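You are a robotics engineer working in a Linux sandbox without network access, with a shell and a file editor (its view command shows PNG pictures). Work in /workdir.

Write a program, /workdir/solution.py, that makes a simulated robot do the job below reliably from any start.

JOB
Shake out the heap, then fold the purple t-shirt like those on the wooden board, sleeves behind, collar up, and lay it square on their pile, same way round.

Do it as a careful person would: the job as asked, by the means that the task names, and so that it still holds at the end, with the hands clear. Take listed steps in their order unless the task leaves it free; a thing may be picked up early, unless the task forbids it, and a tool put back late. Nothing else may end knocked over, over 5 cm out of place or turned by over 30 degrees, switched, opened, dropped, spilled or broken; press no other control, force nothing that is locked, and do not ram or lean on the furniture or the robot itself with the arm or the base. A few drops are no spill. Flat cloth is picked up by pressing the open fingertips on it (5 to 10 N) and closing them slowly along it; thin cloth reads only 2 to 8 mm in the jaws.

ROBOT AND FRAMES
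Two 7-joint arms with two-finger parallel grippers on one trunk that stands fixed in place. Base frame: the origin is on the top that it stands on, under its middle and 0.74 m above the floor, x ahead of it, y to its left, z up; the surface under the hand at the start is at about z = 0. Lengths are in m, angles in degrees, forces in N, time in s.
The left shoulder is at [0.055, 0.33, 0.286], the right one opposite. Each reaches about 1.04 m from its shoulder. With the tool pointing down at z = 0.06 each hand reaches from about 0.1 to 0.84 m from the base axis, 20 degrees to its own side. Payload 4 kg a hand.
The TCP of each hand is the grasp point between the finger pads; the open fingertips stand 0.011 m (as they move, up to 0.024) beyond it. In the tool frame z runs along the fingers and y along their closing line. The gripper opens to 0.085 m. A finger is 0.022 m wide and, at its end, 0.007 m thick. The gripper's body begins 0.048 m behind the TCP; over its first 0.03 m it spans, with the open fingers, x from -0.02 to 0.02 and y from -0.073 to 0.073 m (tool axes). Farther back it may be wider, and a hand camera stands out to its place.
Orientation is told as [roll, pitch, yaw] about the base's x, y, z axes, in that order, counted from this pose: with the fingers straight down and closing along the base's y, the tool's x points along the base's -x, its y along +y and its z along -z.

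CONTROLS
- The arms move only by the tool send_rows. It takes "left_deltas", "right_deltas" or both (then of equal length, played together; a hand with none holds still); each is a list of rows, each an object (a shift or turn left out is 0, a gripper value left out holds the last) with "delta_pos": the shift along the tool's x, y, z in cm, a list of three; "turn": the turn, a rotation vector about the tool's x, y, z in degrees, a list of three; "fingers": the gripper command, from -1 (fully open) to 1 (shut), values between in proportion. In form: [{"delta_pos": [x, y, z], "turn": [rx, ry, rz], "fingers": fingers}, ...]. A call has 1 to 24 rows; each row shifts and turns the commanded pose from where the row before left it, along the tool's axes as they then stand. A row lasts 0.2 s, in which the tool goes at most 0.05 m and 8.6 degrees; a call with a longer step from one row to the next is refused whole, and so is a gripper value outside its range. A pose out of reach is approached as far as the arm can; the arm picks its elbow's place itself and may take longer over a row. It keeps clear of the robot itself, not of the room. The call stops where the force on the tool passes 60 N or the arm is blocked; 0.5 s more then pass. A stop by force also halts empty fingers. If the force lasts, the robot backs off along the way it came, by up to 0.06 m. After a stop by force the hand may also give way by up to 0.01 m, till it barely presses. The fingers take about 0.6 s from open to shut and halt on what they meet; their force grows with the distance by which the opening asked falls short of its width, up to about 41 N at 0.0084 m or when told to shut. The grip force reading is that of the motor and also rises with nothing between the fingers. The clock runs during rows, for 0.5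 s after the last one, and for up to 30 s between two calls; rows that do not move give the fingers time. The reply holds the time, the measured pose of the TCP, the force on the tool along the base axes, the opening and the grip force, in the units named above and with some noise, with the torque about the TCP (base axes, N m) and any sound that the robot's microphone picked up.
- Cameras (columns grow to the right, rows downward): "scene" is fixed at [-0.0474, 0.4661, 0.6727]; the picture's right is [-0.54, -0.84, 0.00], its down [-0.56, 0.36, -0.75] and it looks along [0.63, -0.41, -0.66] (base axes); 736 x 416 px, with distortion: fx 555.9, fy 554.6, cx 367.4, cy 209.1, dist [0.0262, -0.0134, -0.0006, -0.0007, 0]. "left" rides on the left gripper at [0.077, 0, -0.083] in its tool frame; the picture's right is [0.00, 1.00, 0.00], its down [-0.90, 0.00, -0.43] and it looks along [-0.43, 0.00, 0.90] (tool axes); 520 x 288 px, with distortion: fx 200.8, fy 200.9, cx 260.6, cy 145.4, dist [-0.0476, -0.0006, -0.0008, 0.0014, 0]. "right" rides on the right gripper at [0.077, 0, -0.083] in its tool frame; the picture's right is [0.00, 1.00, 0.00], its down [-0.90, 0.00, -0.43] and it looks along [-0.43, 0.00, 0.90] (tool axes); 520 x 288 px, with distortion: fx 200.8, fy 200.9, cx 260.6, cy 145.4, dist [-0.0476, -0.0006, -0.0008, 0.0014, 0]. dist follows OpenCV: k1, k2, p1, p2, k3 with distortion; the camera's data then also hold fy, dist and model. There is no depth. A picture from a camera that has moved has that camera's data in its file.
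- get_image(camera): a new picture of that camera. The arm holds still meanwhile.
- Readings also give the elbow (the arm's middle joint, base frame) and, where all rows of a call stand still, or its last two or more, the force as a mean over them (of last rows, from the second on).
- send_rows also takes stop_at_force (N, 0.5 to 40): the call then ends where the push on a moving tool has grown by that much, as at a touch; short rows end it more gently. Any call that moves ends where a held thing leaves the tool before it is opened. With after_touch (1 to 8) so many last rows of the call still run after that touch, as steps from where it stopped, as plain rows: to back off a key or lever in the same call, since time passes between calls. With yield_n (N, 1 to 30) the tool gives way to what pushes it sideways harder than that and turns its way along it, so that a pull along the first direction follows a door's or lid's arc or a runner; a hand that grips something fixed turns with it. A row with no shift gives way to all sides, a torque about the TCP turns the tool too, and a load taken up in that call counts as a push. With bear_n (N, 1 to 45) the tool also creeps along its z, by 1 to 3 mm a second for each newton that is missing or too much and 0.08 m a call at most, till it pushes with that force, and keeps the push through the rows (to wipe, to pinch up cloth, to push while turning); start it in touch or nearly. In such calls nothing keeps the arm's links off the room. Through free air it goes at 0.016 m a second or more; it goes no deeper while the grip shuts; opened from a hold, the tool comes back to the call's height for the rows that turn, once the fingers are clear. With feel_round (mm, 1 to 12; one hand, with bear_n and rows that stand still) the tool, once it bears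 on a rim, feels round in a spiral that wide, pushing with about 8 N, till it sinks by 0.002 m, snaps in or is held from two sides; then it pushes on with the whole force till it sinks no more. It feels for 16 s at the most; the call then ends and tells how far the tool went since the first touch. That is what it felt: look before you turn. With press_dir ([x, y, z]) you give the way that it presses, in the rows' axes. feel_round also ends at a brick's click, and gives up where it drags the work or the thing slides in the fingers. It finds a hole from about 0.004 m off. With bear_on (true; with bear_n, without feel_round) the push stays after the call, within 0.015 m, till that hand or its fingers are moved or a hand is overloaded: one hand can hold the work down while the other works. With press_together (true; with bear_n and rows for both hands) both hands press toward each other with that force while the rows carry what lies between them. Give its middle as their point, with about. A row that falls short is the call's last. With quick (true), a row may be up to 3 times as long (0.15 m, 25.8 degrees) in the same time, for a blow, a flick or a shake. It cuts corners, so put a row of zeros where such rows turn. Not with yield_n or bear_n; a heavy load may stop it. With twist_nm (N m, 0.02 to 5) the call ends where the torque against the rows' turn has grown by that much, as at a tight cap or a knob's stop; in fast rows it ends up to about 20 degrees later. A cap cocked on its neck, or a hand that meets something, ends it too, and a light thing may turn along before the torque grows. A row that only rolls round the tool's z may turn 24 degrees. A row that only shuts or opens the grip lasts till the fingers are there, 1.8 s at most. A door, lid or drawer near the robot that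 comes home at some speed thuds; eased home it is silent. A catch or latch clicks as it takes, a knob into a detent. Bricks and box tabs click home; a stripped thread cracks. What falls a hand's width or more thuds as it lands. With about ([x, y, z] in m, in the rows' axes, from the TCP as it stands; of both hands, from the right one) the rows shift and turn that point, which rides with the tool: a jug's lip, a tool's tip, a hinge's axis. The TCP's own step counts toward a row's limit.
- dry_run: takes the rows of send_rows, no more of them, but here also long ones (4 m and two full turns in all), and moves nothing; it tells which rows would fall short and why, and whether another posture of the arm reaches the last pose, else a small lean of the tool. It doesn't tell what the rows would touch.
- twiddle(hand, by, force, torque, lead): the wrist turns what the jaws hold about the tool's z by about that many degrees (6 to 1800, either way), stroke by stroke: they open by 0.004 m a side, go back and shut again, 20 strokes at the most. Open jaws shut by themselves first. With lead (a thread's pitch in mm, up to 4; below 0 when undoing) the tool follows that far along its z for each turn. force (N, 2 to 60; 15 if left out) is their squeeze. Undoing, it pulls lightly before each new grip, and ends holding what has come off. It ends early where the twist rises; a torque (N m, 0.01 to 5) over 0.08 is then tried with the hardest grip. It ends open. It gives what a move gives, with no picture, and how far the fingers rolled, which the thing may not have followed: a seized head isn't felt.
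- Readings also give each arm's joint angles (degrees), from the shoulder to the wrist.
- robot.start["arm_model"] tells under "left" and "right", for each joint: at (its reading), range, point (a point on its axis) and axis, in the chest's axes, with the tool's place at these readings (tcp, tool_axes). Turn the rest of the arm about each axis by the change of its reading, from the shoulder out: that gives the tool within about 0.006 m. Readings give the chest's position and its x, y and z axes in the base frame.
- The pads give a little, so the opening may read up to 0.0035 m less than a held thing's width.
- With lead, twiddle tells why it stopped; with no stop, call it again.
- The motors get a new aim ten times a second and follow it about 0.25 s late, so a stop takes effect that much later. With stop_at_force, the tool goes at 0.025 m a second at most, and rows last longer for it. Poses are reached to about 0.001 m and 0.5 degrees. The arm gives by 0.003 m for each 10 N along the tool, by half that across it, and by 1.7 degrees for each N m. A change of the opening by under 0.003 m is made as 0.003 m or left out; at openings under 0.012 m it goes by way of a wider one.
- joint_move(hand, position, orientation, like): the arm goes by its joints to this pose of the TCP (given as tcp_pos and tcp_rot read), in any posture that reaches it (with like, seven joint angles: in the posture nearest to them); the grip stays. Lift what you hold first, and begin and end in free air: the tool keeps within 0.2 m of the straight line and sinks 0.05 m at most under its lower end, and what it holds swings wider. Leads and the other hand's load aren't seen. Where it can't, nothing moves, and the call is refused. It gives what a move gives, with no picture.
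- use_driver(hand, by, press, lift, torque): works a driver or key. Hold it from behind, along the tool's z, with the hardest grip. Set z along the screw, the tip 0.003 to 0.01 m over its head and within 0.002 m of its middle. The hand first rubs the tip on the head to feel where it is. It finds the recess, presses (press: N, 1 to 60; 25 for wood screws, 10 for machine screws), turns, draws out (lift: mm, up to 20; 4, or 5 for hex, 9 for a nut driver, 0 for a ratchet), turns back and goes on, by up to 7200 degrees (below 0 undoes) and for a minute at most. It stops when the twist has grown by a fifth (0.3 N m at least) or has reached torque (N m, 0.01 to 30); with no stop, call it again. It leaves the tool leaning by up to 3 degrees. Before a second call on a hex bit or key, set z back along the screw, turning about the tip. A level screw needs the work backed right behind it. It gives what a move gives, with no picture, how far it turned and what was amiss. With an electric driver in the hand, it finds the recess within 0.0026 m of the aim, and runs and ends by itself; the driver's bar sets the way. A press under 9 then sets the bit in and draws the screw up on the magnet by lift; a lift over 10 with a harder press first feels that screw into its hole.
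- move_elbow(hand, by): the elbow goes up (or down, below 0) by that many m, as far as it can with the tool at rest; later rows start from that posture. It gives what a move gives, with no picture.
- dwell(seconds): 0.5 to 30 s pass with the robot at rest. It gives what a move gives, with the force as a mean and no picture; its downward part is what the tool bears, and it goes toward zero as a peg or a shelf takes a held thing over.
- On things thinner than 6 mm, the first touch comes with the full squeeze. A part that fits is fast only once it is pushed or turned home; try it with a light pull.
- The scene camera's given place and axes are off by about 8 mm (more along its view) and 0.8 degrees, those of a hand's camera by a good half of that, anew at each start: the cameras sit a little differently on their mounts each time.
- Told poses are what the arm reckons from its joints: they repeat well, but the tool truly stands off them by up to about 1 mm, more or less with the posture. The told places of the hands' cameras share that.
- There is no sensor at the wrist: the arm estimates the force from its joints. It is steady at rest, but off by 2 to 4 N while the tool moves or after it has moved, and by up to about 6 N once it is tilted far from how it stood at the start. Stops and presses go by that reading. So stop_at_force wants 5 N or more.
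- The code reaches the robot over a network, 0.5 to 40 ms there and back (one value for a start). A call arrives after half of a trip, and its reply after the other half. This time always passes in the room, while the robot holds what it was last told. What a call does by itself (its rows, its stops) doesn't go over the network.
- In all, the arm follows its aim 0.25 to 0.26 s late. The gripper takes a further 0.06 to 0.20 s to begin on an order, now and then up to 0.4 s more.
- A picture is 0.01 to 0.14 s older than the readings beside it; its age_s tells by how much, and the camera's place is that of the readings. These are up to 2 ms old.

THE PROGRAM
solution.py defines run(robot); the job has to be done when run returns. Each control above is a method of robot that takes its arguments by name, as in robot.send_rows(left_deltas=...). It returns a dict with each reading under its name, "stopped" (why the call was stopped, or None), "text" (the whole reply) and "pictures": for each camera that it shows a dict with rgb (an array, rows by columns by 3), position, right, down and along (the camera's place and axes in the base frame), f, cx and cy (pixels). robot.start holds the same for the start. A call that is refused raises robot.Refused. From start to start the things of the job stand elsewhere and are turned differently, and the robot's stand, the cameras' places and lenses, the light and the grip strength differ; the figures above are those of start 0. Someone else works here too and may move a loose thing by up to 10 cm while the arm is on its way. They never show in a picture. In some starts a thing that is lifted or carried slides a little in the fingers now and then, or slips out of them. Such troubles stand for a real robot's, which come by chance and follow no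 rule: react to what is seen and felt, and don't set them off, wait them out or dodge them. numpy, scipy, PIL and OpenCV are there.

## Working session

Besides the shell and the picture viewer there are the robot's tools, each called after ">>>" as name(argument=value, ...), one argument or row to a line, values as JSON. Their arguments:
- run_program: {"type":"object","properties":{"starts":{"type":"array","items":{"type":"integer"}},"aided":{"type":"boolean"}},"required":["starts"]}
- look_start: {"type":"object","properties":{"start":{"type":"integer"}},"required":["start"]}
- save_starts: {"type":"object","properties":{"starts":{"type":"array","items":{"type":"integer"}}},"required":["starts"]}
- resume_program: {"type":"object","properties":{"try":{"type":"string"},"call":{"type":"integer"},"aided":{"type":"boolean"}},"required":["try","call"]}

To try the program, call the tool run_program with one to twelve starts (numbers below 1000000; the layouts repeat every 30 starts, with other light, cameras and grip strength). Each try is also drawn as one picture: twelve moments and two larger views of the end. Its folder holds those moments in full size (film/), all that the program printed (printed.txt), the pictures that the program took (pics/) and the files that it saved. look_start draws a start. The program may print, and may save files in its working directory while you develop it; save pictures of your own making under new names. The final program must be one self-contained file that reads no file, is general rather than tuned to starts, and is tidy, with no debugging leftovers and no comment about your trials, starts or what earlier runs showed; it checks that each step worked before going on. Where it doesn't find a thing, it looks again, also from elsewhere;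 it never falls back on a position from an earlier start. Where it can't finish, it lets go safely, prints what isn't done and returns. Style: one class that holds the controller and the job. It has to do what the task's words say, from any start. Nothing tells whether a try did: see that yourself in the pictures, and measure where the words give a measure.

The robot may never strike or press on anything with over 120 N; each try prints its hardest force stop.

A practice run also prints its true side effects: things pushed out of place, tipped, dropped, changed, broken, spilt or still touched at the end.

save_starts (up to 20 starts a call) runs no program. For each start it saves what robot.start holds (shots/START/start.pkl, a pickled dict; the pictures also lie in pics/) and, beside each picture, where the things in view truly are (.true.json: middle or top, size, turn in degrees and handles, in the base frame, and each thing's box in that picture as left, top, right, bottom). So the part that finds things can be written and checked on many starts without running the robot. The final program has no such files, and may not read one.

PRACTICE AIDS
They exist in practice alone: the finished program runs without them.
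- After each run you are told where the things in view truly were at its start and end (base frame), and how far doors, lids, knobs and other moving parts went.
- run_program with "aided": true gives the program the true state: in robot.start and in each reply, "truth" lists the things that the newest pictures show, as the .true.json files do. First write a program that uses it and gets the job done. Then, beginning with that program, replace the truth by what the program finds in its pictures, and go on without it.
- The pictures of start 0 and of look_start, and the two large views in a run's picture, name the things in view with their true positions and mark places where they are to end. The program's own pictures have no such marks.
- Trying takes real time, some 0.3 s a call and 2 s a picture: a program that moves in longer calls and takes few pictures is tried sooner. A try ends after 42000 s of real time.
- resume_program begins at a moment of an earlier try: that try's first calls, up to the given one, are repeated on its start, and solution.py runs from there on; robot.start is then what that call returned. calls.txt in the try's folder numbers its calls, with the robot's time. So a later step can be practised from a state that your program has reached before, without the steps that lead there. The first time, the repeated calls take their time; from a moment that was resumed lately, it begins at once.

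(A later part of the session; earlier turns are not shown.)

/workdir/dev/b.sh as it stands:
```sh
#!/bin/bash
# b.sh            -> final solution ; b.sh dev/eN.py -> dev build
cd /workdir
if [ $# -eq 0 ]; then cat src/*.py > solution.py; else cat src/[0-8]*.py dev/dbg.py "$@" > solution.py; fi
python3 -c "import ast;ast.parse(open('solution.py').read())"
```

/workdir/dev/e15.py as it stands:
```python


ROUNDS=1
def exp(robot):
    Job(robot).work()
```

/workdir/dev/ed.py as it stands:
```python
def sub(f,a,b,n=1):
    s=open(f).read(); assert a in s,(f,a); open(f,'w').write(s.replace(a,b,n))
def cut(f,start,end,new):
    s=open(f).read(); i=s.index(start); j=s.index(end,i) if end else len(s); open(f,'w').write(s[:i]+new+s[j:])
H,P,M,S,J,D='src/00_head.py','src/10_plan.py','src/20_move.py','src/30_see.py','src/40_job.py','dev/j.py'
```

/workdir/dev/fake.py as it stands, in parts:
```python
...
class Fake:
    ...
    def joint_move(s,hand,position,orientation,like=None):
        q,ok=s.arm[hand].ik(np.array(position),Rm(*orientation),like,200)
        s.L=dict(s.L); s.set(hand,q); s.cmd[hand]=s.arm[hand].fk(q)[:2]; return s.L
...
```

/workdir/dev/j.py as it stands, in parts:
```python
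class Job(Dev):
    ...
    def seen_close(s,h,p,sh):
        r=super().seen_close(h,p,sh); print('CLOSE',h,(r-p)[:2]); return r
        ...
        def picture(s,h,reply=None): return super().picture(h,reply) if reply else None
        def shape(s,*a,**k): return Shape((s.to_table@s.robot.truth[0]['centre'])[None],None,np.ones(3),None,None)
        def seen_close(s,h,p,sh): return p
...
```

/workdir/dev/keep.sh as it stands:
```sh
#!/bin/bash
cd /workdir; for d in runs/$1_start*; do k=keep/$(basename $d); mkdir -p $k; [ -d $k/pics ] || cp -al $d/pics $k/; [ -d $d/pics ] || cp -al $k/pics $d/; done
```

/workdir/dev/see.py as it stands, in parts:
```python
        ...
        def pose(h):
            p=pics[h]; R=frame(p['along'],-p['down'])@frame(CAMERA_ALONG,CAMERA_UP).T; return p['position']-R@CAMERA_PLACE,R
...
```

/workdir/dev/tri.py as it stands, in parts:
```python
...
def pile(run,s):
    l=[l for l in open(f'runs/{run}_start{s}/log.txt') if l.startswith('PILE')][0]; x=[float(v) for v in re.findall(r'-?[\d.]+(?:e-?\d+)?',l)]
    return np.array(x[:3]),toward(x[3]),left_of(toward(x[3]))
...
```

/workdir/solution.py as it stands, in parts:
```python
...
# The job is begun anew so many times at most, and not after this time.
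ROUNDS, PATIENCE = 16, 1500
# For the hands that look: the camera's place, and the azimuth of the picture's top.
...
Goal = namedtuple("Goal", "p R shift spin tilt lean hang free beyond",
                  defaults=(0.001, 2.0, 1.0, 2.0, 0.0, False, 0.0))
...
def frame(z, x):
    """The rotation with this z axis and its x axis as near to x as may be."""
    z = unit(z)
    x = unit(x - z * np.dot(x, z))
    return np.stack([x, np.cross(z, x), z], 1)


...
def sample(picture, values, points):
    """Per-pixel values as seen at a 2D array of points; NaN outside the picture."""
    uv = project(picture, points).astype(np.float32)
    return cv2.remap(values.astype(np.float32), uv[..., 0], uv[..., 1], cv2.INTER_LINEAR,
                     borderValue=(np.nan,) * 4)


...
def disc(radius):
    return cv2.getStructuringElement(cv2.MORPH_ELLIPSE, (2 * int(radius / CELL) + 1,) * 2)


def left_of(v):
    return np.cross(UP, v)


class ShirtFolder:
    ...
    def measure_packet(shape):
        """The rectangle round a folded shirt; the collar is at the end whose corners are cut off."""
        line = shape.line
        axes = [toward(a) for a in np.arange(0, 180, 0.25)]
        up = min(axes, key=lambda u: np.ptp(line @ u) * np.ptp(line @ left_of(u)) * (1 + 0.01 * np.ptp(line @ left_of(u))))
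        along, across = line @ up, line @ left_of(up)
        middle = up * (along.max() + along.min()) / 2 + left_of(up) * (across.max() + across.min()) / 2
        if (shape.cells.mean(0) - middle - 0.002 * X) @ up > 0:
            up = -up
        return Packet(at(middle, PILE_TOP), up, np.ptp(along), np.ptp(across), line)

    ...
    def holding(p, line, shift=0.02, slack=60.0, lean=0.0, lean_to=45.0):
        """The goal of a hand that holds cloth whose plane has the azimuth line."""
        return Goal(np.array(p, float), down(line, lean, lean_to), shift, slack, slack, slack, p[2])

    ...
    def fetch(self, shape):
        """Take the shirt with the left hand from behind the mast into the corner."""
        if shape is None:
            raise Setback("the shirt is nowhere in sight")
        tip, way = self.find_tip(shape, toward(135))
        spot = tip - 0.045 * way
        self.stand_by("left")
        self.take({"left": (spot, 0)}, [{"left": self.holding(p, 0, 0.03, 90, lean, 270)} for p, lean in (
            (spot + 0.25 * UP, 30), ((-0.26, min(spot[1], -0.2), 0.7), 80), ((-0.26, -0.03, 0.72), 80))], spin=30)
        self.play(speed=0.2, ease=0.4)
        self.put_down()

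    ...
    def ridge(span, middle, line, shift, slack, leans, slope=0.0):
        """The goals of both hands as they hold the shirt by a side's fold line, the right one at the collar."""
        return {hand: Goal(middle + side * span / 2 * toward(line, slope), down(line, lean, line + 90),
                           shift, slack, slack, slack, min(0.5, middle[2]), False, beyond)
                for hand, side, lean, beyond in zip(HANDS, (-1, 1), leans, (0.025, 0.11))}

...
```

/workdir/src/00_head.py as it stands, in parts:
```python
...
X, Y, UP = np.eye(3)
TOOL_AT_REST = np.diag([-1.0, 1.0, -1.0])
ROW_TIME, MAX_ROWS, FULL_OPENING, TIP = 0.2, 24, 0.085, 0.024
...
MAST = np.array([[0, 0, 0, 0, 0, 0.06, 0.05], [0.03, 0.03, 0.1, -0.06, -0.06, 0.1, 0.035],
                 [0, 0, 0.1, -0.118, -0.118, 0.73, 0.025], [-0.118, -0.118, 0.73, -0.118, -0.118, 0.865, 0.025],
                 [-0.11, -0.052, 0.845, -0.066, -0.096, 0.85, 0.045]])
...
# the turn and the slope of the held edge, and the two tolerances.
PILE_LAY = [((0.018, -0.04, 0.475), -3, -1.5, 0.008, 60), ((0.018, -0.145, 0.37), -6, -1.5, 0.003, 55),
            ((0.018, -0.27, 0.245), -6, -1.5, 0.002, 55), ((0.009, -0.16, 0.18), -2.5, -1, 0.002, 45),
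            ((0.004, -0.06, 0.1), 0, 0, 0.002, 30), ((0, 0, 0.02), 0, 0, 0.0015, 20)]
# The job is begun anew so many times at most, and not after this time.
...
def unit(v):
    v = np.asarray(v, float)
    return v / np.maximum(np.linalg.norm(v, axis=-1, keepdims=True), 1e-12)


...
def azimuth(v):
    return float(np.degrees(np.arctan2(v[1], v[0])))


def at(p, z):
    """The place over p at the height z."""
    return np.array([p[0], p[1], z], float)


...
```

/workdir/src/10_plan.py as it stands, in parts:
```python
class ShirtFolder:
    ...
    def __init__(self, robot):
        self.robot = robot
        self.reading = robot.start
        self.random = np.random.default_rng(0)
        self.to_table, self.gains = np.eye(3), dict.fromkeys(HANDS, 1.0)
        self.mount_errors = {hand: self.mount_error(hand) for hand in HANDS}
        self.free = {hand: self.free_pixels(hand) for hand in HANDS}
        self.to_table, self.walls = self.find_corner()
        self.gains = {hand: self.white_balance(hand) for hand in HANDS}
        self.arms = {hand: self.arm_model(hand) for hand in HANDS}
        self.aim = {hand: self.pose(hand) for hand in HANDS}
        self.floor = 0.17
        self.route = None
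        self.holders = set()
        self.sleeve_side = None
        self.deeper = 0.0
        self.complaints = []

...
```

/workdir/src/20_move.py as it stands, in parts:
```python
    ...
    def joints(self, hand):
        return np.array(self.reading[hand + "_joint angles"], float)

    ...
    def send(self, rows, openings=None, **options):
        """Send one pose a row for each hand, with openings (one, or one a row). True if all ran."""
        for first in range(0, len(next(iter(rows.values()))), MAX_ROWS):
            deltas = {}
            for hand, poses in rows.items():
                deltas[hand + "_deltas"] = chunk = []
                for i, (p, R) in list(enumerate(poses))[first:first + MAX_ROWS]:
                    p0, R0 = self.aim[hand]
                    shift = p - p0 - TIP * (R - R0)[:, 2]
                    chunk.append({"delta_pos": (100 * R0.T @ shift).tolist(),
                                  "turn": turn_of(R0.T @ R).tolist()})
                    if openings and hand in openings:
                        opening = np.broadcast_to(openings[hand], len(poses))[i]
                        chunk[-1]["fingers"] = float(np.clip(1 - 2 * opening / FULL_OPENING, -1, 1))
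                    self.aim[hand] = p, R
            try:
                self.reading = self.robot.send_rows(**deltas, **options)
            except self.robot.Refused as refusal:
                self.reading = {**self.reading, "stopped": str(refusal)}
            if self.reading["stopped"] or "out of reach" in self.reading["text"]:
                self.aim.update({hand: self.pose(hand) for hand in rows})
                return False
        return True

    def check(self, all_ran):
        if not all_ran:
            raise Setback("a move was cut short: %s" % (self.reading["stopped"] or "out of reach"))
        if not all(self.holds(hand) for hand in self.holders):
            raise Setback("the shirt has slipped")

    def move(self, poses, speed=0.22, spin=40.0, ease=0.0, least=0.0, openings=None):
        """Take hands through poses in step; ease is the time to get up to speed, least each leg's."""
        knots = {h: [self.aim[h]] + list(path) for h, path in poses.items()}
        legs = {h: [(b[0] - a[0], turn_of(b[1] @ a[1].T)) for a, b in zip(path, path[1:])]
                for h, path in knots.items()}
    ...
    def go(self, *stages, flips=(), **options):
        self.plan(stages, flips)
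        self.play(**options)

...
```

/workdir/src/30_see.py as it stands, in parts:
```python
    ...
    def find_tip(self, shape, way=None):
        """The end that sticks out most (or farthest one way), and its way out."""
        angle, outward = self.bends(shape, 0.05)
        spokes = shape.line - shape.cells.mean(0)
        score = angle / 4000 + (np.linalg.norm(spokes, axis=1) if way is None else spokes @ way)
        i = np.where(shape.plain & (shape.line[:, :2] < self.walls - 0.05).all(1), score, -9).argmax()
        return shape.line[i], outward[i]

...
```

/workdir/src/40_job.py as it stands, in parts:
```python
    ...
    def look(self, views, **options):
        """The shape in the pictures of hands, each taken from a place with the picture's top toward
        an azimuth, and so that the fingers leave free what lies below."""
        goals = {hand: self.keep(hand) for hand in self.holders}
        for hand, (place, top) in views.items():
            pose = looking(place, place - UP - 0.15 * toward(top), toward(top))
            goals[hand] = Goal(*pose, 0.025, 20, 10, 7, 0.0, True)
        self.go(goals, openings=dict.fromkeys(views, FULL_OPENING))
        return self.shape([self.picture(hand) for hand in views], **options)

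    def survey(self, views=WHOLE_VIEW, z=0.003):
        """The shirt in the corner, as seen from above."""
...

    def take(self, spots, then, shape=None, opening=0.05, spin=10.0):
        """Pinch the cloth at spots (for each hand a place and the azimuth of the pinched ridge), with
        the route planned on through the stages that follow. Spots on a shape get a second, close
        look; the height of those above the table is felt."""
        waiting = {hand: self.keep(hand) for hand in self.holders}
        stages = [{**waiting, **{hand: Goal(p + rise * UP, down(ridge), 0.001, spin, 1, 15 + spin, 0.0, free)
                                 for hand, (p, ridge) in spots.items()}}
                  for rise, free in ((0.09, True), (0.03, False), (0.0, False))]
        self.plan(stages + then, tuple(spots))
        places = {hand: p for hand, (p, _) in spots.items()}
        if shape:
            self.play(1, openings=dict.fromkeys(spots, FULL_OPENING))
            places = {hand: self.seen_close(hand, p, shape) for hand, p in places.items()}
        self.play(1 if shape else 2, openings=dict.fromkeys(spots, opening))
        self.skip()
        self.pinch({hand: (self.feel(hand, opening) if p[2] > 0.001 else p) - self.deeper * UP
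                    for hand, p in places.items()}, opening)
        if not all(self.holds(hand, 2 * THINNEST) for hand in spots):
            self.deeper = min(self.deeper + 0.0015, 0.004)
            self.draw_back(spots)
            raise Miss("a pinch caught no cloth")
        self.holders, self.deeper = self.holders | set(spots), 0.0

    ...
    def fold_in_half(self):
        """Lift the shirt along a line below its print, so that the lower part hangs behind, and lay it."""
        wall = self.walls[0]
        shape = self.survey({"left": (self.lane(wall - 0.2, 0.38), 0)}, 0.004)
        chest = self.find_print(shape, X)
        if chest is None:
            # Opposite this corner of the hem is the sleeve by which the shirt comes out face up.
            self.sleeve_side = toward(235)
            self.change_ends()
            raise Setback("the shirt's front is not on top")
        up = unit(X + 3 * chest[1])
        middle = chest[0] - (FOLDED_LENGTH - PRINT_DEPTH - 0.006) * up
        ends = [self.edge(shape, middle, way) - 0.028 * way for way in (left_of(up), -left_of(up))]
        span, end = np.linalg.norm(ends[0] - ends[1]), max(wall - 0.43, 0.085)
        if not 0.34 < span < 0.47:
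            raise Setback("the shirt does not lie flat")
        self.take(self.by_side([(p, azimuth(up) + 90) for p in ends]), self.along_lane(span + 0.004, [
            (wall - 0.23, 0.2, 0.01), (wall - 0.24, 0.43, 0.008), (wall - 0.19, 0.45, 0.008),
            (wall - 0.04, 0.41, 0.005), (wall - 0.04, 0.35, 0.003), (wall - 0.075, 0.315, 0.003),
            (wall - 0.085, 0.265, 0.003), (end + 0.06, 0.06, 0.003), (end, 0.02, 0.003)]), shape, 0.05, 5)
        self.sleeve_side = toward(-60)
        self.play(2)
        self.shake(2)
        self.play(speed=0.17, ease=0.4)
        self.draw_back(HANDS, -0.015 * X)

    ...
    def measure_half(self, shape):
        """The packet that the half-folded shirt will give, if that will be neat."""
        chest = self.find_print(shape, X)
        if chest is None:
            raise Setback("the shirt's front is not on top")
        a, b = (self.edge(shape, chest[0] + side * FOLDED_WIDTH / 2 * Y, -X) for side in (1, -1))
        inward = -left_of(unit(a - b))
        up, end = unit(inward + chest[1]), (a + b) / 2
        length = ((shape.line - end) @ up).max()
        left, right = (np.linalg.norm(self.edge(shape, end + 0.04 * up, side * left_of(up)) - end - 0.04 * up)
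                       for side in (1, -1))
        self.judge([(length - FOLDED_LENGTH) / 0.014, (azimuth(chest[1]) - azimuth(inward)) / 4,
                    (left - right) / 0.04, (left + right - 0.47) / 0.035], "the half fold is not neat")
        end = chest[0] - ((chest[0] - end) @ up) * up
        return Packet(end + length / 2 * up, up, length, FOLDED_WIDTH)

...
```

```bash
cd /workdir
python3 - <<'E'
exec(open('dev/ed.py').read())
s=open(H).read()
s=s.replace('(0.018, -0.04, 0.475)','(0.012, -0.04, 0.475)').replace('(0.018, -0.145, 0.37)','(0.012, -0.145, 0.37)').replace('(0.018, -0.27, 0.245)','(0.012, -0.27, 0.245)').replace('(0.009, -0.16, 0.18)','(0.006, -0.16, 0.18)').replace('(0.004, -0.06, 0.1)','(0.002, -0.06, 0.1)')
open(H,'w').write(s)
sub(P,"        self.holders = set()\n","        self.holders, self.stopped = set(), set()\n")
sub(M,"""                self.aim.update({hand: self.pose(hand) for hand in rows})
                return False
        return True
""","""                self.aim.update({hand: self.pose(hand) for hand in rows})
                self.stopped |= set(rows)
                return False
        return True

    def settle(self, hand):
        \"\"\"Tell a hand in free air its pose anew: after a stop, what it aims at is only roughly known.\"\"\"
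        p, R = (self.to_table.T @ part for part in self.aim[hand])
        angles = Rotation.from_matrix(R @ TOOL_AT_REST).as_euler("xyz", degrees=True)
        with suppress(self.robot.Refused):
            self.reading = self.robot.joint_move(hand=hand, position=(p - TIP * R[:, 2]).tolist(),
                                                 orientation=angles.tolist(), like=self.joints(hand).tolist())
            self.stopped.discard(hand)
""")
sub(J,"""        self.go(goals, openings=dict.fromkeys(views, FULL_OPENING))
""","""        self.go(goals, openings=dict.fromkeys(views, FULL_OPENING))
        for hand in self.stopped & set(views):
            self.settle(hand)
""")
sub(J,"def take(self, spots, then, shape=None, opening=0.05, spin=10.0):","def take(self, spots, then, shape=None, opening=0.05, spin=10.0, fixed=0 * UP):")
sub(J,"""        look; the height of those above the table is felt.\"\"\"""","""        look, which does not shift them along fixed; the height of those above the table is felt.\"\"\"""")
sub(J,"""            places = {hand: self.seen_close(hand, p, shape) for hand, p in places.items()}
""","""            shifts = {hand: self.seen_close(hand, p, shape) - p for hand, p in places.items()}
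            places = {hand: places[hand] + d - (d @ fixed) * fixed for hand, d in shifts.items()}
""")
sub(J,"        up = unit(X + 3 * chest[1])\n","        up = chest[1]\n")
sub(J,"shape, 0.05, 5)\n","shape, 0.05, 5, up)\n")
sub(J,"(azimuth(chest[1]) - azimuth(inward)) / 4,","(azimuth(chest[1]) - azimuth(inward)) / 5.5,")
sub(S,"""        i = np.where(shape.plain & (shape.line[:, :2] < self.walls - 0.05).all(1), score, -9).argmax()
""","""        feet = [at(arm["point"][0], 0) for arm in self.arms.values()] + [MAST[0, :3]]
        room = (KDTree(feet).query(shape.line)[0] > 0.13) & (shape.line[:, :2] < self.walls - 0.05).all(1)
        i = np.where(shape.plain & room, score, -9).argmax()
""")
sub(S,'"""The end that sticks out most (or farthest one way), and its way out."""','"""The end with room for a hand that sticks out most (or farthest one way), and its way out."""')
E
python3 - <<'E'
import glob,re,numpy as np
# did the heap ever move before the first pinch?
n=0
for f in sorted(glob.glob('/workdir/runs/02[0-6]_start*/log.txt')):
    o=[]
    for l in open(f):
        if 'own [[' in l: o.append(np.array(eval(l[l.index('[['):l.index(']]')+2])))
        if l.startswith('CLOSE'): break
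    if len(o)>1:
        n+=1; d=np.abs(o[-1]-o[0]).max()
        if d>.003: print(f,d)
print(n)
# first take spots and distance to feet
F=np.array([[-.191,.276],[.276,-.191],[0,0]])
m={}
for f in sorted(glob.glob('/workdir/runs/02[356]_start*/log.txt')):
    st=''
    for l in open(f):
        if l.startswith('STEP'): st=l.split()[1]
        if st=='carry': break
        if l.startswith('TAKE'):
            for h,(p,r) in eval(l[5:]).items(): m.setdefault(st,[]).append(np.linalg.norm(F-p[:2],axis=1).min())
for k,v in m.items(): print(k,np.round(min(v),3))
E
```

```text
74
tip 0.255
diag 0.325
ab 0.26
hem 0.17
turn 0.096
```

```bash
cd /workdir && dev/b.sh && awk 'length>110{print FILENAME":"FNR": "length": "$0}' src/*.py; awk 'length>100' src/*.py | wc -l; python3 -m pyflakes solution.py 2>&1 | head; wc solution.py
```

```text
src/00_head.py:30: 112:                  [0, 0, 0.1, -0.118, -0.118, 0.73, 0.025], [-0.118, -0.118, 0.73, -0.118, -0.118, 0.865, 0.025],
src/10_plan.py:158: 114:                     goal = last._replace(shift=1e3, spin=1e6, tilt=1e6, lean=1e6, hang=0.0, free=True, beyond=0.0)
src/30_see.py:39: 112:         return {**picture, **axes, "position": position, "hand": hand, "rgb": picture["rgb"] * self.gains[hand]}
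src/30_see.py:67: 113:         wood = sample(picture, np.where(bare[..., None], picture["rgb"] + 1.0, np.nan), np.dstack([x, y, 0 * x]))
src/30_see.py:82: 112:         labels, count = ndimage.label(cv2.morphologyEx(coloured.astype(np.uint8), cv2.MORPH_CLOSE, disc(0.008)))
src/30_see.py:94: 112:         dark = cv2.morphologyEx(np.log(ndimage.gaussian_filter(green, 1.1) + 5), cv2.MORPH_BLACKHAT, disc(0.01))
src/30_see.py:101: 111:         close = self.shape([self.picture(hand)], z=shape.line[0, 2], area=(place[:2] - 0.15, place[:2] + 0.15))
src/30_see.py:173: 123:         up = min(axes, key=lambda u: np.ptp(line @ u) * np.ptp(line @ left_of(u)) * (1 + 0.01 * np.ptp(line @ left_of(u))))
src/40_job.py:103: 114:             (spot + 0.25 * UP, 30), ((-0.26, min(spot[1], -0.2), 0.7), 80), ((-0.26, -0.03, 0.72), 80))], spin=30)
src/40_job.py:272: 112:         """The goals of both hands as they hold the shirt by a side's fold line, the right one at the collar."""
src/40_job.py:296: 115:         """The stages that lay a ridge down at end: across the pile and back, which folds the second side under."""
src/40_job.py:297: 116:         return [self.ridge(span, end + frame(UP, up) @ offset, azimuth(up) + skew, shift, slack, (-slack, 0), slope)
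src/40_job.py:308: 111:         end = pile.middle + (packet.width / 2 - 0.034) * left_of(pile.up) + (stations.mean() + 0.008) * pile.up
97
python3.13: No module named pyflakes
 1238  8649 68788 solution.py
```

```bash
cd /workdir && python3 - <<'E'
exec(open('dev/ed.py').read())
sub(H,"""                 [0, 0, 0.1, -0.118, -0.118, 0.73, 0.025], [-0.118, -0.118, 0.73, -0.118, -0.118, 0.865, 0.025],
""","""                 [0, 0, 0.1, -0.118, -0.118, 0.73, 0.025],
                 [-0.118, -0.118, 0.73, -0.118, -0.118, 0.865, 0.025],
""")
sub(H,"ROUNDS, PATIENCE = 16, 1500","ROUNDS, PATIENCE = 16, 900")
sub(P,"""                    goal = last._replace(shift=1e3, spin=1e6, tilt=1e6, lean=1e6, hang=0.0, free=True, beyond=0.0)
""","""                    goal = Goal(last.p, last.R, 1e3, 1e6, 1e6, 1e6, free=True)
""")
sub(S,"""        return {**picture, **axes, "position": position, "hand": hand, "rgb": picture["rgb"] * self.gains[hand]}
""","""        return dict(picture, **axes, position=position, hand=hand, rgb=picture["rgb"] * self.gains[hand])
""")
sub(S,"""        wood = sample(picture, np.where(bare[..., None], picture["rgb"] + 1.0, np.nan), np.dstack([x, y, 0 * x]))
""","""        colours = np.where(bare[..., None], picture["rgb"] + 1.0, np.nan)
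        wood = sample(picture, colours, np.dstack([x, y, 0 * x]))
""")
sub(S,"""        labels, count = ndimage.label(cv2.morphologyEx(coloured.astype(np.uint8), cv2.MORPH_CLOSE, disc(0.008)))
""","""        closed = cv2.morphologyEx(coloured.astype(np.uint8), cv2.MORPH_CLOSE, disc(0.008))
        labels, count = ndimage.label(closed)
""")
sub(S,"""        dark = cv2.morphologyEx(np.log(ndimage.gaussian_filter(green, 1.1) + 5), cv2.MORPH_BLACKHAT, disc(0.01))
""","""        shade = np.log(ndimage.gaussian_filter(green, 1.1) + 5)
        dark = cv2.morphologyEx(shade, cv2.MORPH_BLACKHAT, disc(0.01))
""")
sub(S,"""        close = self.shape([self.picture(hand)], z=shape.line[0, 2], area=(place[:2] - 0.15, place[:2] + 0.15))
""","""        around = place[:2] - 0.15, place[:2] + 0.15
        close = self.shape([self.picture(hand)], z=shape.line[0, 2], area=around)
""")
sub(S,"""        up = min(axes, key=lambda u: np.ptp(line @ u) * np.ptp(line @ left_of(u)) * (1 + 0.01 * np.ptp(line @ left_of(u))))
""","""        side = min(axes, key=lambda u: np.ptp(line @ u) * np.ptp(line @ left_of(u)))
        up = max(side, left_of(side), key=lambda u: np.ptp(line @ u))
""")
sub(S,"np.arange(0, 180, 0.25)","np.arange(0, 90, 0.25)")
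sub(J,"""        self.take({"left": (spot, 0)}, [{"left": self.holding(p, 0, 0.03, 90, lean, 270)} for p, lean in (
            (spot + 0.25 * UP, 30), ((-0.26, min(spot[1], -0.2), 0.7), 80), ((-0.26, -0.03, 0.72), 80))], spin=30)
""","""        lift = [{"left": self.holding(p, 0, 0.03, 90, lean, 270)} for p, lean in (
            (spot + 0.25 * UP, 30), ((-0.26, min(spot[1], -0.2), 0.7), 80), ((-0.26, -0.03, 0.72), 80))]
        self.take({"left": (spot, 0)}, lift, spin=30)
""")
sub(J,"""The goals of both hands as they hold the shirt by a side's fold line, the right one at the collar.""","""The goals of both hands as they hold a side's fold line, the right one at the collar.""")
sub(J,"""        \"\"\"The stages that lay a ridge down at end: across the pile and back, which folds the second side under.\"\"\"
        return [self.ridge(span, end + frame(UP, up) @ offset, azimuth(up) + skew, shift, slack, (-slack, 0), slope)
""","""        \"\"\"The stages that lay a ridge at end, across the pile and back to fold the second side under.\"\"\"
        axes = frame(UP, up)
        return [self.ridge(span, end + axes @ offset, azimuth(up) + skew, shift, slack, (-slack, 0), slope)
""")
sub(J,"""        end = pile.middle + (packet.width / 2 - 0.034) * left_of(pile.up) + (stations.mean() + 0.008) * pile.up
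""","""        end = pile.middle + frame(UP, pile.up) @ (stations.mean() + 0.008, packet.width / 2 - 0.034, 0)
""")
E
dev/b.sh; awk 'length>110' solution.py | wc -l; cat dev/f.sh; dev/b.sh dev/j.py dev/e15.py; time dev/f.sh 0 3 9 14
```

```text
0
#!/bin/bash
# f.sh L... : fake-run solution.py, summary (flaw/cost of each plan; cheap plans hidden)
export OMP_NUM_THREADS=1 OPENBLAS_NUM_THREADS=1; cd /workdir
one(){ echo "L$1 $(python3 dev/fake.py $1 2>&1 | awk '/^STEP/{printf " |%s",$2} /plan flaw/{if($5>45||$3>.5){printf " %s/%s",$3,$5; if($7>1)printf "x%s",$7; if(NF>9)printf " [%s %s %s]",$11,$12,$13}} /mended/{if($2>.8)printf " m%s",$2} /^(ERR|NOTE|Start|Trying|Trace)/{printf " %s",$0}' | cut -c1-420)"; }
export -f one; printf '%s\n' "$@" | xargs -P2 -I{} bash -c 'one {}'
L3  |tip |diag 0.41/60 |ab 0.19/66 |hem 0.55/273 |turn 0.66/389x4 NOTE twisted 109 |carry 0.41/570 |pat |look |fetch 0.57/109 |down |ends |tip
L0  |tip |diag 0.41/54 |ab 0.24/77 |hem 0.58/234x2 |turn 0.20/92 |carry 0.74/636x4 m0.84 |pat |look |fetch 0.25/98 |down |ends |tip
L9  |tip |diag 0.36/54 |ab 0.24/94x2 0.52/81x2 |hem 0.62/342 |turn 0.46/261 |carry 0.64/7 0.42/623x2 |pat |look |fetch 0.22/93 |down |ends |tip
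L14  |tip |diag 0.42/56 |ab 0.17/52 |hem 0.63/283x2 |turn 0.36/147x2 |carry 0.40/504 |pat |look |fetch 0.22/95 |down |ends |tip
real	2m26.846s
user	4m25.520s
sys	0m3.069s
```

```bash
cd /workdir && python3 dev/fin.py 026 90 94 98 && dev/b.sh && cp solution.py old/final_028.py && tail -5 solution.py
```

```text
s90  359x285 max TBLR  12  -7  -2  -1 | med  11  -8  -3  -1 | size   5  -3 | uneven   9   4   3   6 | mid,crease,ang [-0.5  0.   0.3] worst 0.53@0
s94  358x286 max TBLR   5  -9  -2   0 | med   5 -11  -2   2 | size  -5  -2 | uneven  12  13   5   3 | mid,crease,ang [ 0.   0.  -0.7] worst 0.90@7
s98  362x286 max TBLR   1 -17  -2  17 | med   1 -18  -3   4 | size -16  15 | uneven  13   4   9  14 | mid,crease,ang [0.3 0.  0.4] worst 1.30@4
s98  359x286 max TBLR   8 -11   1  -4 | med   6 -19  -5  -3 | size  -4  -2 | uneven   7  12   6   4 | mid,crease,ang [-0.5  2.   0.2] worst 1.96@11
        print("Not done: the shirt does not lie neatly folded on the pile.")


def run(robot):
    ShirtFolder(robot).work()
```

>>> run_program(
  starts=[20,21,22,23,24,25,26,27,28,29,123,129],
)

```text
start 20: the program ran to its end; ended at 843 s after 339 calls; force stops 0; side effects: none; picture: runs/028_start20/film.png
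truly, at the start (base frame, m): daisy t-shirt middle [0.245, 0.15, 0.044], its own corners (two of the hem, then the upper outer ends) [[0.166, 0.098, 0.004], [0.245, 0.172, 0.002], [0.236, -0.001, 0.012], [0.156, 0.17, 0.001]], the middle of its top edge [0.357, 0.175, 0.004], 12% lying open
truly, at the end (base frame, m): daisy t-shirt middle [-0.364, -0.352, 0.059], its own corners (two of the hem, then the upper outer ends) [[-0.249, -0.447, 0.049], [-0.324, -0.475, 0.05], [-0.311, -0.375, 0.048], [-0.361, -0.421, 0.063]], the middle of its top edge [-0.256, -0.504, 0.049], 29% lying open; folded pink top middle [-0.357, -0.358, 0.037], turned -145.0 degrees; folded cream top middle [-0.349, -0.359, 0.018], turned -148.0 degrees
Starting over: a move was cut short: out of reach
Starting over: the shirt does not lie flat
Trying again: there is no room for a move
Trying again: there is no room for a move
Starting over: a move was cut short: stopped in row 15 (right hand): the arm was blocked; the commanded pose is now the measured one
Starting over: the shirt is not on the table in the corner
Trying again: no far end of the shirt trails on the table
Trying again: no far end of the shirt trails on the table
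Starting over: no far end of the shirt trails on the table
Trying again: no far end of the shirt trails on the table
Trying again: no far end of the shirt trails on the table
Starting over: no far end of the shirt trails on the table
Trying again: no far end of the shirt trails on the table
Trying again: no far end of the shirt trails on the table
Starting over: no far end of the shirt trails on the table
Starting over: the shirt is not on the table in the corner
Trying again: there is no room for a move
The shirt lies folded on the pile.

start 21: the program ran to its end; ended at 234 s after 85 calls; force stops 0; side effects: none; picture: runs/028_start21/film.png
truly, at the start (base frame, m): daisy t-shirt middle [0.491, 0.359, 0.044], its own corners (two of the hem, then the upper outer ends) [[0.44, 0.28, 0.004], [0.483, 0.379, 0.002], [0.543, 0.216, 0.012], [0.402, 0.342, 0.001]], the middle of its top edge [0.584, 0.426, 0.004], 12% lying open
truly, at the end (base frame, m): daisy t-shirt middle [-0.19, -0.117, 0.061], its own corners (two of the hem, then the upper outer ends) [[-0.064, -0.176, 0.058], [-0.115, -0.197, 0.049], [-0.149, -0.085, 0.048], [-0.172, -0.196, 0.063]], the middle of its top edge [-0.056, -0.253, 0.049], 27% lying open; folded pink top middle [-0.187, -0.126, 0.037], turned -134.0 degrees; folded cream top middle [-0.179, -0.126, 0.018], turned -137.0 degrees
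The shirt lies folded on the pile.

start 22: the program ran to its end; ended at 244 s after 91 calls; force stops 0; side effects: none; picture: runs/028_start22/film.png
truly, at the start (base frame, m): daisy t-shirt middle [0.287, 0.204, 0.044], its own corners (two of the hem, then the upper outer ends) [[0.238, 0.123, 0.004], [0.278, 0.224, 0.002], [0.343, 0.063, 0.012], [0.198, 0.184, 0.001]], the middle of its top edge [0.379, 0.274, 0.004], 12% lying open
truly, at the end (base frame, m): daisy t-shirt middle [-0.374, -0.325, 0.06], its own corners (two of the hem, then the upper outer ends) [[-0.278, -0.423, 0.049], [-0.346, -0.439, 0.05], [-0.356, -0.339, 0.048], [-0.385, -0.398, 0.062]], the middle of its top edge [-0.287, -0.485, 0.049], 29% lying open; folded pink top middle [-0.361, -0.336, 0.037], turned -149.0 degrees; folded cream top middle [-0.353, -0.338, 0.018], turned -151.0 degrees
The shirt lies folded on the pile.

start 23: the program ran to its end; ended at 642 s after 247 calls; force stops 0; side effects: none; picture: runs/028_start23/film.png
truly, at the start (base frame, m): daisy t-shirt middle [0.263, 0.078, 0.044], its own corners (two of the hem, then the upper outer ends) [[0.211, 0.0, 0.004], [0.255, 0.099, 0.002], [0.313, -0.065, 0.012], [0.173, 0.062, 0.001]], the middle of its top edge [0.357, 0.145, 0.004], 12% lying open
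truly, at the end (base frame, m): daisy t-shirt middle [-0.46, -0.331, 0.058], its own corners (two of the hem, then the upper outer ends) [[-0.332, -0.371, 0.049], [-0.372, -0.438, 0.049], [-0.429, -0.318, 0.048], [-0.436, -0.395, 0.054]], the middle of its top edge [-0.293, -0.411, 0.049], 30% lying open; folded pink top middle [-0.433, -0.341, 0.037], turned -120.0 degrees; folded cream top middle [-0.425, -0.338, 0.018], turned -122.0 degrees; pile board middle [-0.426, -0.341, 0.004], turned -121.0 degrees
Starting over: the shirt does not lie neatly on the pile
Starting over: the shirt is not on the table in the corner
Starting over: the shirt is not on the table in the corner
The shirt lies folded on the pile.

start 24: the program ran to its end; ended at 238 s after 90 calls; force stops 0; side effects: none; picture: runs/028_start24/film.png
truly, at the start (base frame, m): daisy t-shirt middle [0.305, 0.214, 0.044], its own corners (two of the hem, then the upper outer ends) [[0.234, 0.153, 0.004], [0.303, 0.236, 0.002], [0.316, 0.063, 0.012], [0.215, 0.223, 0.001]], the middle of its top edge [0.414, 0.253, 0.004], 12% lying open
truly, at the end (base frame, m): daisy t-shirt middle [-0.352, -0.304, 0.06], its own corners (two of the hem, then the upper outer ends) [[-0.23, -0.334, 0.052], [-0.262, -0.398, 0.048], [-0.315, -0.306, 0.048], [-0.334, -0.367, 0.056]], the middle of its top edge [-0.207, -0.425, 0.049], 28% lying open; folded pink top middle [-0.34, -0.318, 0.037], turned -129.0 degrees; folded cream top middle [-0.332, -0.317, 0.018], turned -132.0 degrees
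The shirt lies folded on the pile.

start 25: the program ran to its end; ended at 229 s after 90 calls; force stops 0; side effects: none; picture: runs/028_start25/film.png
truly, at the start (base frame, m): daisy t-shirt middle [0.448, 0.289, 0.044], its own corners (two of the hem, then the upper outer ends) [[0.377, 0.228, 0.004], [0.446, 0.311, 0.002], [0.458, 0.138, 0.012], [0.358, 0.298, 0.001]], the middle of its top edge [0.557, 0.328, 0.004], 12% lying open
truly, at the end (base frame, m): daisy t-shirt middle [-0.245, -0.109, 0.059], its own corners (two of the hem, then the upper outer ends) [[-0.147, -0.196, 0.049], [-0.19, -0.214, 0.049], [-0.207, -0.077, 0.048], [-0.247, -0.185, 0.056]], the middle of its top edge [-0.13, -0.265, 0.049], 28% lying open; folded pink top middle [-0.234, -0.133, 0.037], turned -139.0 degrees; folded cream top middle [-0.225, -0.133, 0.018], turned -142.0 degrees
The shirt lies folded on the pile.

start 26: the program ran to its end; ended at 242 s after 90 calls; force stops 0; side effects: none; picture: runs/028_start26/film.png
truly, at the start (base frame, m): daisy t-shirt middle [0.266, 0.19, 0.044], its own corners (two of the hem, then the upper outer ends) [[0.181, 0.149, 0.004], [0.27, 0.212, 0.002], [0.237, 0.041, 0.012], [0.181, 0.222, 0.001]], the middle of its top edge [0.381, 0.199, 0.004], 12% lying open
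truly, at the end (base frame, m): daisy t-shirt middle [-0.374, -0.282, 0.059], its own corners (two of the hem, then the upper outer ends) [[-0.241, -0.334, 0.053], [-0.322, -0.387, 0.05], [-0.344, -0.275, 0.048], [-0.356, -0.354, 0.065]], the middle of its top edge [-0.241, -0.4, 0.05], 28% lying open; folded pink top middle [-0.364, -0.288, 0.037], turned -132.0 degrees; folded cream top middle [-0.356, -0.287, 0.018], turned -135.0 degrees
The shirt lies folded on the pile.

start 27: the program ran to its end; ended at 246 s after 90 calls; force stops 0; side effects: none; picture: runs/028_start27/film.png
truly, at the start (base frame, m): daisy t-shirt middle [0.422, 0.202, 0.044], its own corners (two of the hem, then the upper outer ends) [[0.362, 0.13, 0.004], [0.416, 0.223, 0.002], [0.457, 0.055, 0.012], [0.331, 0.196, 0.001]], the middle of its top edge [0.523, 0.258, 0.004], 12% lying open
truly, at the end (base frame, m): daisy t-shirt middle [-0.31, -0.216, 0.059], its own corners (two of the hem, then the upper outer ends) [[-0.178, -0.306, 0.049], [-0.24, -0.318, 0.048], [-0.28, -0.196, 0.048], [-0.31, -0.274, 0.06]], the middle of its top edge [-0.203, -0.358, 0.049], 28% lying open; folded pink top middle [-0.296, -0.228, 0.037], turned -143.0 degrees; folded cream top middle [-0.288, -0.229, 0.018], turned -146.0 degrees
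The shirt lies folded on the pile.

start 28: the program ran to its end; ended at 232 s after 91 calls; force stops 0; side effects: none; picture: runs/028_start28/film.png
truly, at the start (base frame, m): daisy t-shirt middle [0.273, 0.047, 0.044], its own corners (two of the hem, then the upper outer ends) [[0.229, -0.036, 0.004], [0.263, 0.066, 0.002], [0.337, -0.09, 0.012], [0.185, 0.022, 0.001]], the middle of its top edge [0.359, 0.123, 0.004], 12% lying open
truly, at the end (base frame, m): daisy t-shirt middle [-0.368, -0.345, 0.059], its own corners (two of the hem, then the upper outer ends) [[-0.268, -0.427, 0.049], [-0.31, -0.467, 0.048], [-0.322, -0.336, 0.048], [-0.364, -0.417, 0.056]], the middle of its top edge [-0.247, -0.487, 0.049], 29% lying open; folded pink top middle [-0.353, -0.349, 0.037], turned -138.0 degrees; folded cream top middle [-0.345, -0.349, 0.018], turned -140.0 degrees
The shirt lies folded on the pile.

start 29: the program ran to its end; ended at 988 s after 467 calls; force stops 0; side effects: none; picture: runs/028_start29/film.png
truly, at the start (base frame, m): daisy t-shirt middle [0.307, 0.095, 0.044], its own corners (two of the hem, then the upper outer ends) [[0.237, 0.033, 0.004], [0.305, 0.116, 0.002], [0.318, -0.057, 0.012], [0.217, 0.103, 0.001]], the middle of its top edge [0.416, 0.134, 0.004], 12% lying open
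truly, at the end (base frame, m): daisy t-shirt middle [0.371, -0.191, 0.037], its own corners (two of the hem, then the upper outer ends) [[0.288, -0.258, 0.023], [0.317, -0.242, 0.063], [0.447, -0.13, 0.003], [0.412, -0.025, 0.01]], the middle of its top edge [0.289, -0.17, 0.001], 18% lying open
Starting over: the shirt is not on the table in the corner
Trying again: no far end of the shirt trails on the table
Trying again: no far end of the shirt trails on the table
Starting over: no far end of the shirt trails on the table
Starting over: the shirt is not on the table in the corner
Trying again: no far end of the shirt trails on the table
Trying again: no far end of the shirt trails on the table
Starting over: no far end of the shirt trails on the table
Trying again: no far end of the shirt trails on the table
Trying again: no far end of the shirt trails on the table
Starting over: no far end of the shirt trails on the table
Trying again: the shirt is not where it was seen
Starting over: the hem does not lie open
Trying again: no far end of the shirt trails on the table
Trying again: no far end of the shirt trails on the table
Starting over: no far end of the shirt trails on the table
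Trying again: the shirt is not where it was seen
Trying again: the shirt is not where it was seen
Starting over: a pinch caught no cloth
Trying again: the shirt is not where it was seen
Trying again: the shirt is not where it was seen
Starting over: the shirt is not where it was seen
Trying again: a pinch caught no cloth
Trying again: a pinch caught no cloth
Starting over: the shirt is not where it was seen
Trying again: the shirt is not where it was seen
Trying again: the shirt is not where it was seen
Starting over: the shirt is not where it was seen
Trying again: a pinch caught no cloth
Trying again: a pinch caught no cloth
Starting over: the shirt is not on the table in the corner
Trying again: no far end of the shirt trails on the table
Trying again: no far end of the shirt trails on the table
Starting over: no far end of the shirt trails on the table
Starting over: the shirt is not on the table in the corner
Starting over: the hem does not lie open
Not done: the shirt does not lie neatly folded on the pile.

start 123: the program ran to its end; ended at 798 s after 333 calls; force stops 0; side effects: none; picture: runs/028_start123/film.png
truly, at the start (base frame, m): daisy t-shirt middle [0.251, 0.071, 0.044], its own corners (two of the hem, then the upper outer ends) [[0.213, -0.015, 0.004], [0.239, 0.09, 0.002], [0.325, -0.061, 0.012], [0.165, 0.04, 0.001]], the middle of its top edge [0.332, 0.153, 0.004], 12% lying open
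truly, at the end (base frame, m): daisy t-shirt middle [-0.427, -0.367, 0.059], its own corners (two of the hem, then the upper outer ends) [[-0.274, -0.437, 0.049], [-0.359, -0.446, 0.055], [-0.367, -0.352, 0.055], [-0.405, -0.432, 0.065]], the middle of its top edge [-0.295, -0.5, 0.049], 29% lying open; folded pink top middle [-0.413, -0.376, 0.037], turned -136.0 degrees; folded cream top middle [-0.405, -0.376, 0.018], turned -138.0 degrees
Trying again: the shirt is not where it was seen
Trying again: the shirt is not where it was seen
Starting over: the shirt is not where it was seen
Trying again: no far end of the shirt trails on the table
Trying again: no far end of the shirt trails on the table
Starting over: no far end of the shirt trails on the table
Trying again: a pinch caught no cloth
Trying again: a pinch caught no cloth
Starting over: a pinch caught no cloth
Starting over: the shirt is not on the table in the corner
Trying again: no far end of the shirt trails on the table
Trying again: no far end of the shirt trails on the table
Starting over: no far end of the shirt trails on the table
Starting over: the shirt is not on the table in the corner
Trying again: no far end of the shirt trails on the table
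Trying again: no far end of the shirt trails on the table
Starting over: no far end of the shirt trails on the table
The shirt lies folded on the pile.

start 129: the program ran to its end; ended at 250 s after 90 calls; force stops 0; side effects: none; picture: runs/028_start129/film.png
truly, at the start (base frame, m): daisy t-shirt middle [0.271, 0.124, 0.044], its own corners (two of the hem, then the upper outer ends) [[0.215, 0.048, 0.004], [0.264, 0.145, 0.002], [0.314, -0.021, 0.012], [0.181, 0.112, 0.001]], the middle of its top edge [0.368, 0.186, 0.004], 12% lying open
truly, at the end (base frame, m): daisy t-shirt middle [-0.411, -0.287, 0.059], its own corners (two of the hem, then the upper outer ends) [[-0.317, -0.382, 0.049], [-0.368, -0.427, 0.049], [-0.368, -0.287, 0.048], [-0.411, -0.366, 0.061]], the middle of its top edge [-0.313, -0.438, 0.049], 29% lying open; folded pink top middle [-0.397, -0.305, 0.037], turned -144.0 degrees; folded cream top middle [-0.389, -0.306, 0.018], turned -147.0 degrees
The shirt lies folded on the pile.
```

```bash
cd /workdir && dev/keep.sh 028
ls runs/028_start21/pics/*.png | xargs -n1 basename | tr '\n' ' '; cat runs/028_start21/calls.txt | tr '\n' ';' | cut -c1-1500; cat dev/top.py; cat runs/028_start21/pics/003_left.json
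```

```text
000_left.png 000_right.png 000_scene.png 003_left.png 004_right.png 006_right.png 009_right.png 018_left.png 021_left.png 031_left.png 034_left.png 045_left.png 048_left.png 051_left.png 052_right.png 065_left.png 068_left.png 069_right.png 081_right.png 084_left.png 109_right.png 1 6.4 s send_rows;2 6.4 s get_image;3 6.4 s get_image;4 10.0 s send_rows;5 10.0 s get_image;6 19.1 s send_rows;7 19.1 s get_image;8 20.4 s send_rows;9 23.6 s send_rows;10 27.3 s send_rows;11 30.9 s send_rows;12 34.5 s send_rows;13 36.5 s send_rows;14 36.5 s get_image;15 41.4 s send_rows;16 41.5 s get_image;17 42.8 s send_rows;18 46.0 s send_rows;19 49.3 s send_rows;20 52.0 s send_rows;21 56.8 s send_rows;22 58.4 s send_rows;23 61.3 s send_rows;24 61.3 s get_image;25 65.9 s send_rows;26 65.9 s get_image;27 67.2 s send_rows;28 70.0 s send_rows;29 73.2 s send_rows;30 75.9 s send_rows;31 80.3 s send_rows;32 81.8 s send_rows;33 86.3 s send_rows;34 86.3 s get_image;35 87.9 s send_rows;36 90.6 s send_rows;37 90.6 s get_image;38 103.8 s send_rows;39 103.8 s get_image;40 103.9 s get_image;41 105.3 s send_rows;42 108.5 s send_rows;43 112.3 s send_rows;44 115.0 s send_rows;45 118.8 s send_rows;46 123.0 s send_rows;47 124.7 s send_rows;48 125.8 s send_rows;49 130.3 s send_rows;50 130.3 s get_image;51 137.1 s send_rows;52 137.1 s get_image;53 137.2 s get_image;54 138.3 s send_rows;55 141.5 s send_rows;56 143.8 s send_rows;57 146.7 s send_rows;58 149.9 s send_rows;59 153.3 s send_rows;60 154.8 s send_rows;61 156.1 s send_rows;62 160.1 s send_rows;63 160.1 s get_image;64 163.2 s send_rows;65 163.2 s get_image;66 166.5 s send_rows;67 178.0 s send_rows;68 181.3 s send_rows;69 185.4 s send_rows;70 190.9 s send_rows;71 195.4 s send_rows;72 199.8 s send_rows;73 201.7 s send_rows;74 203.2 s dwell
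import sys,json,numpy as np,cv2
from PIL import Image
g={}; exec(open('/workdir/src/00_head.py').read(),g); globals().update(g)
T=turn(45*UP)
def load(png,T=T):
    d=json.load(open(png[:-4]+'.json')); d={k:(np.array(v) if isinstance(v,list) else v) for k,v in d.items()}
    d['rgb']=np.array(Image.open(png).convert('RGB'))
    for k in ('position','right','down','along'): d[k]=T@d[k]
    return d
def top(c,z=.004,x=(-.15,.56),y=(-.2,.6),res=.0015,grid=True):
    xs=np.arange(x[0],x[1],res); ys=np.arange(y[1],y[0],-res); A,B=np.meshgrid(xs,ys)
    uv=project(c,np.stack([A,B,A*0+z],-1)).astype(np.float32)
    im=cv2.remap(c['rgb'].astype(np.uint8),uv[...,0],uv[...,1],cv2.INTER_CUBIC)
    if grid:
        for a in np.arange(-1,1,.1):
            i=int(round((a-x[0])/res)); j=int(round((y[1]-a)/res))
            if 0<=i<im.shape[1]: im[::3,i]=(0,255,255); cv2.putText(im,'%.1f'%a,(i+2,12),0,.4,(255,255,0))
            if 0<=j<im.shape[0]: im[j,::3]=(0,255,255); cv2.putText(im,'%.1f'%a,(2,j-2),0,.4,(255,255,0))
    return im
if __name__=='__main__':
    import os
    kw=eval('dict(%s)'%os.environ.get('K','')); n=int(os.environ.get('C',3))
    ims=[top(load(f),**kw) for f in sys.argv[1:]]
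    for im,f in zip(ims,sys.argv[1:]): cv2.putText(im,f.split('/')[-3][4:]+' '+f.split('/')[-1][:-4],(30,im.shape[0]-6),0,.45,(255,255,255))
    ims+=[ims[0]*0]*(-len(ims)%min(n,len(ims)))
    Image.fromarray(np.vstack([np.hstack(ims[i:i+n]) for i in range(0,len(ims),n)])).save('/workdir/pics/t.png')
{"position": [0.3391, 0.1253, 0.549], "right": [-0.6027, -0.7976, 0.0244], "down": [-0.7873, 0.5993, 0.1454], "along": [-0.1307, 0.0684, -0.989], "f": 200.8, "cx": 260.6, "cy": 145.4, "fy": 200.9, "dist": [-0.0476, -0.0006, -0.0008, 0.0014, 0], "model": "radial", "age_s": 0.098}
```

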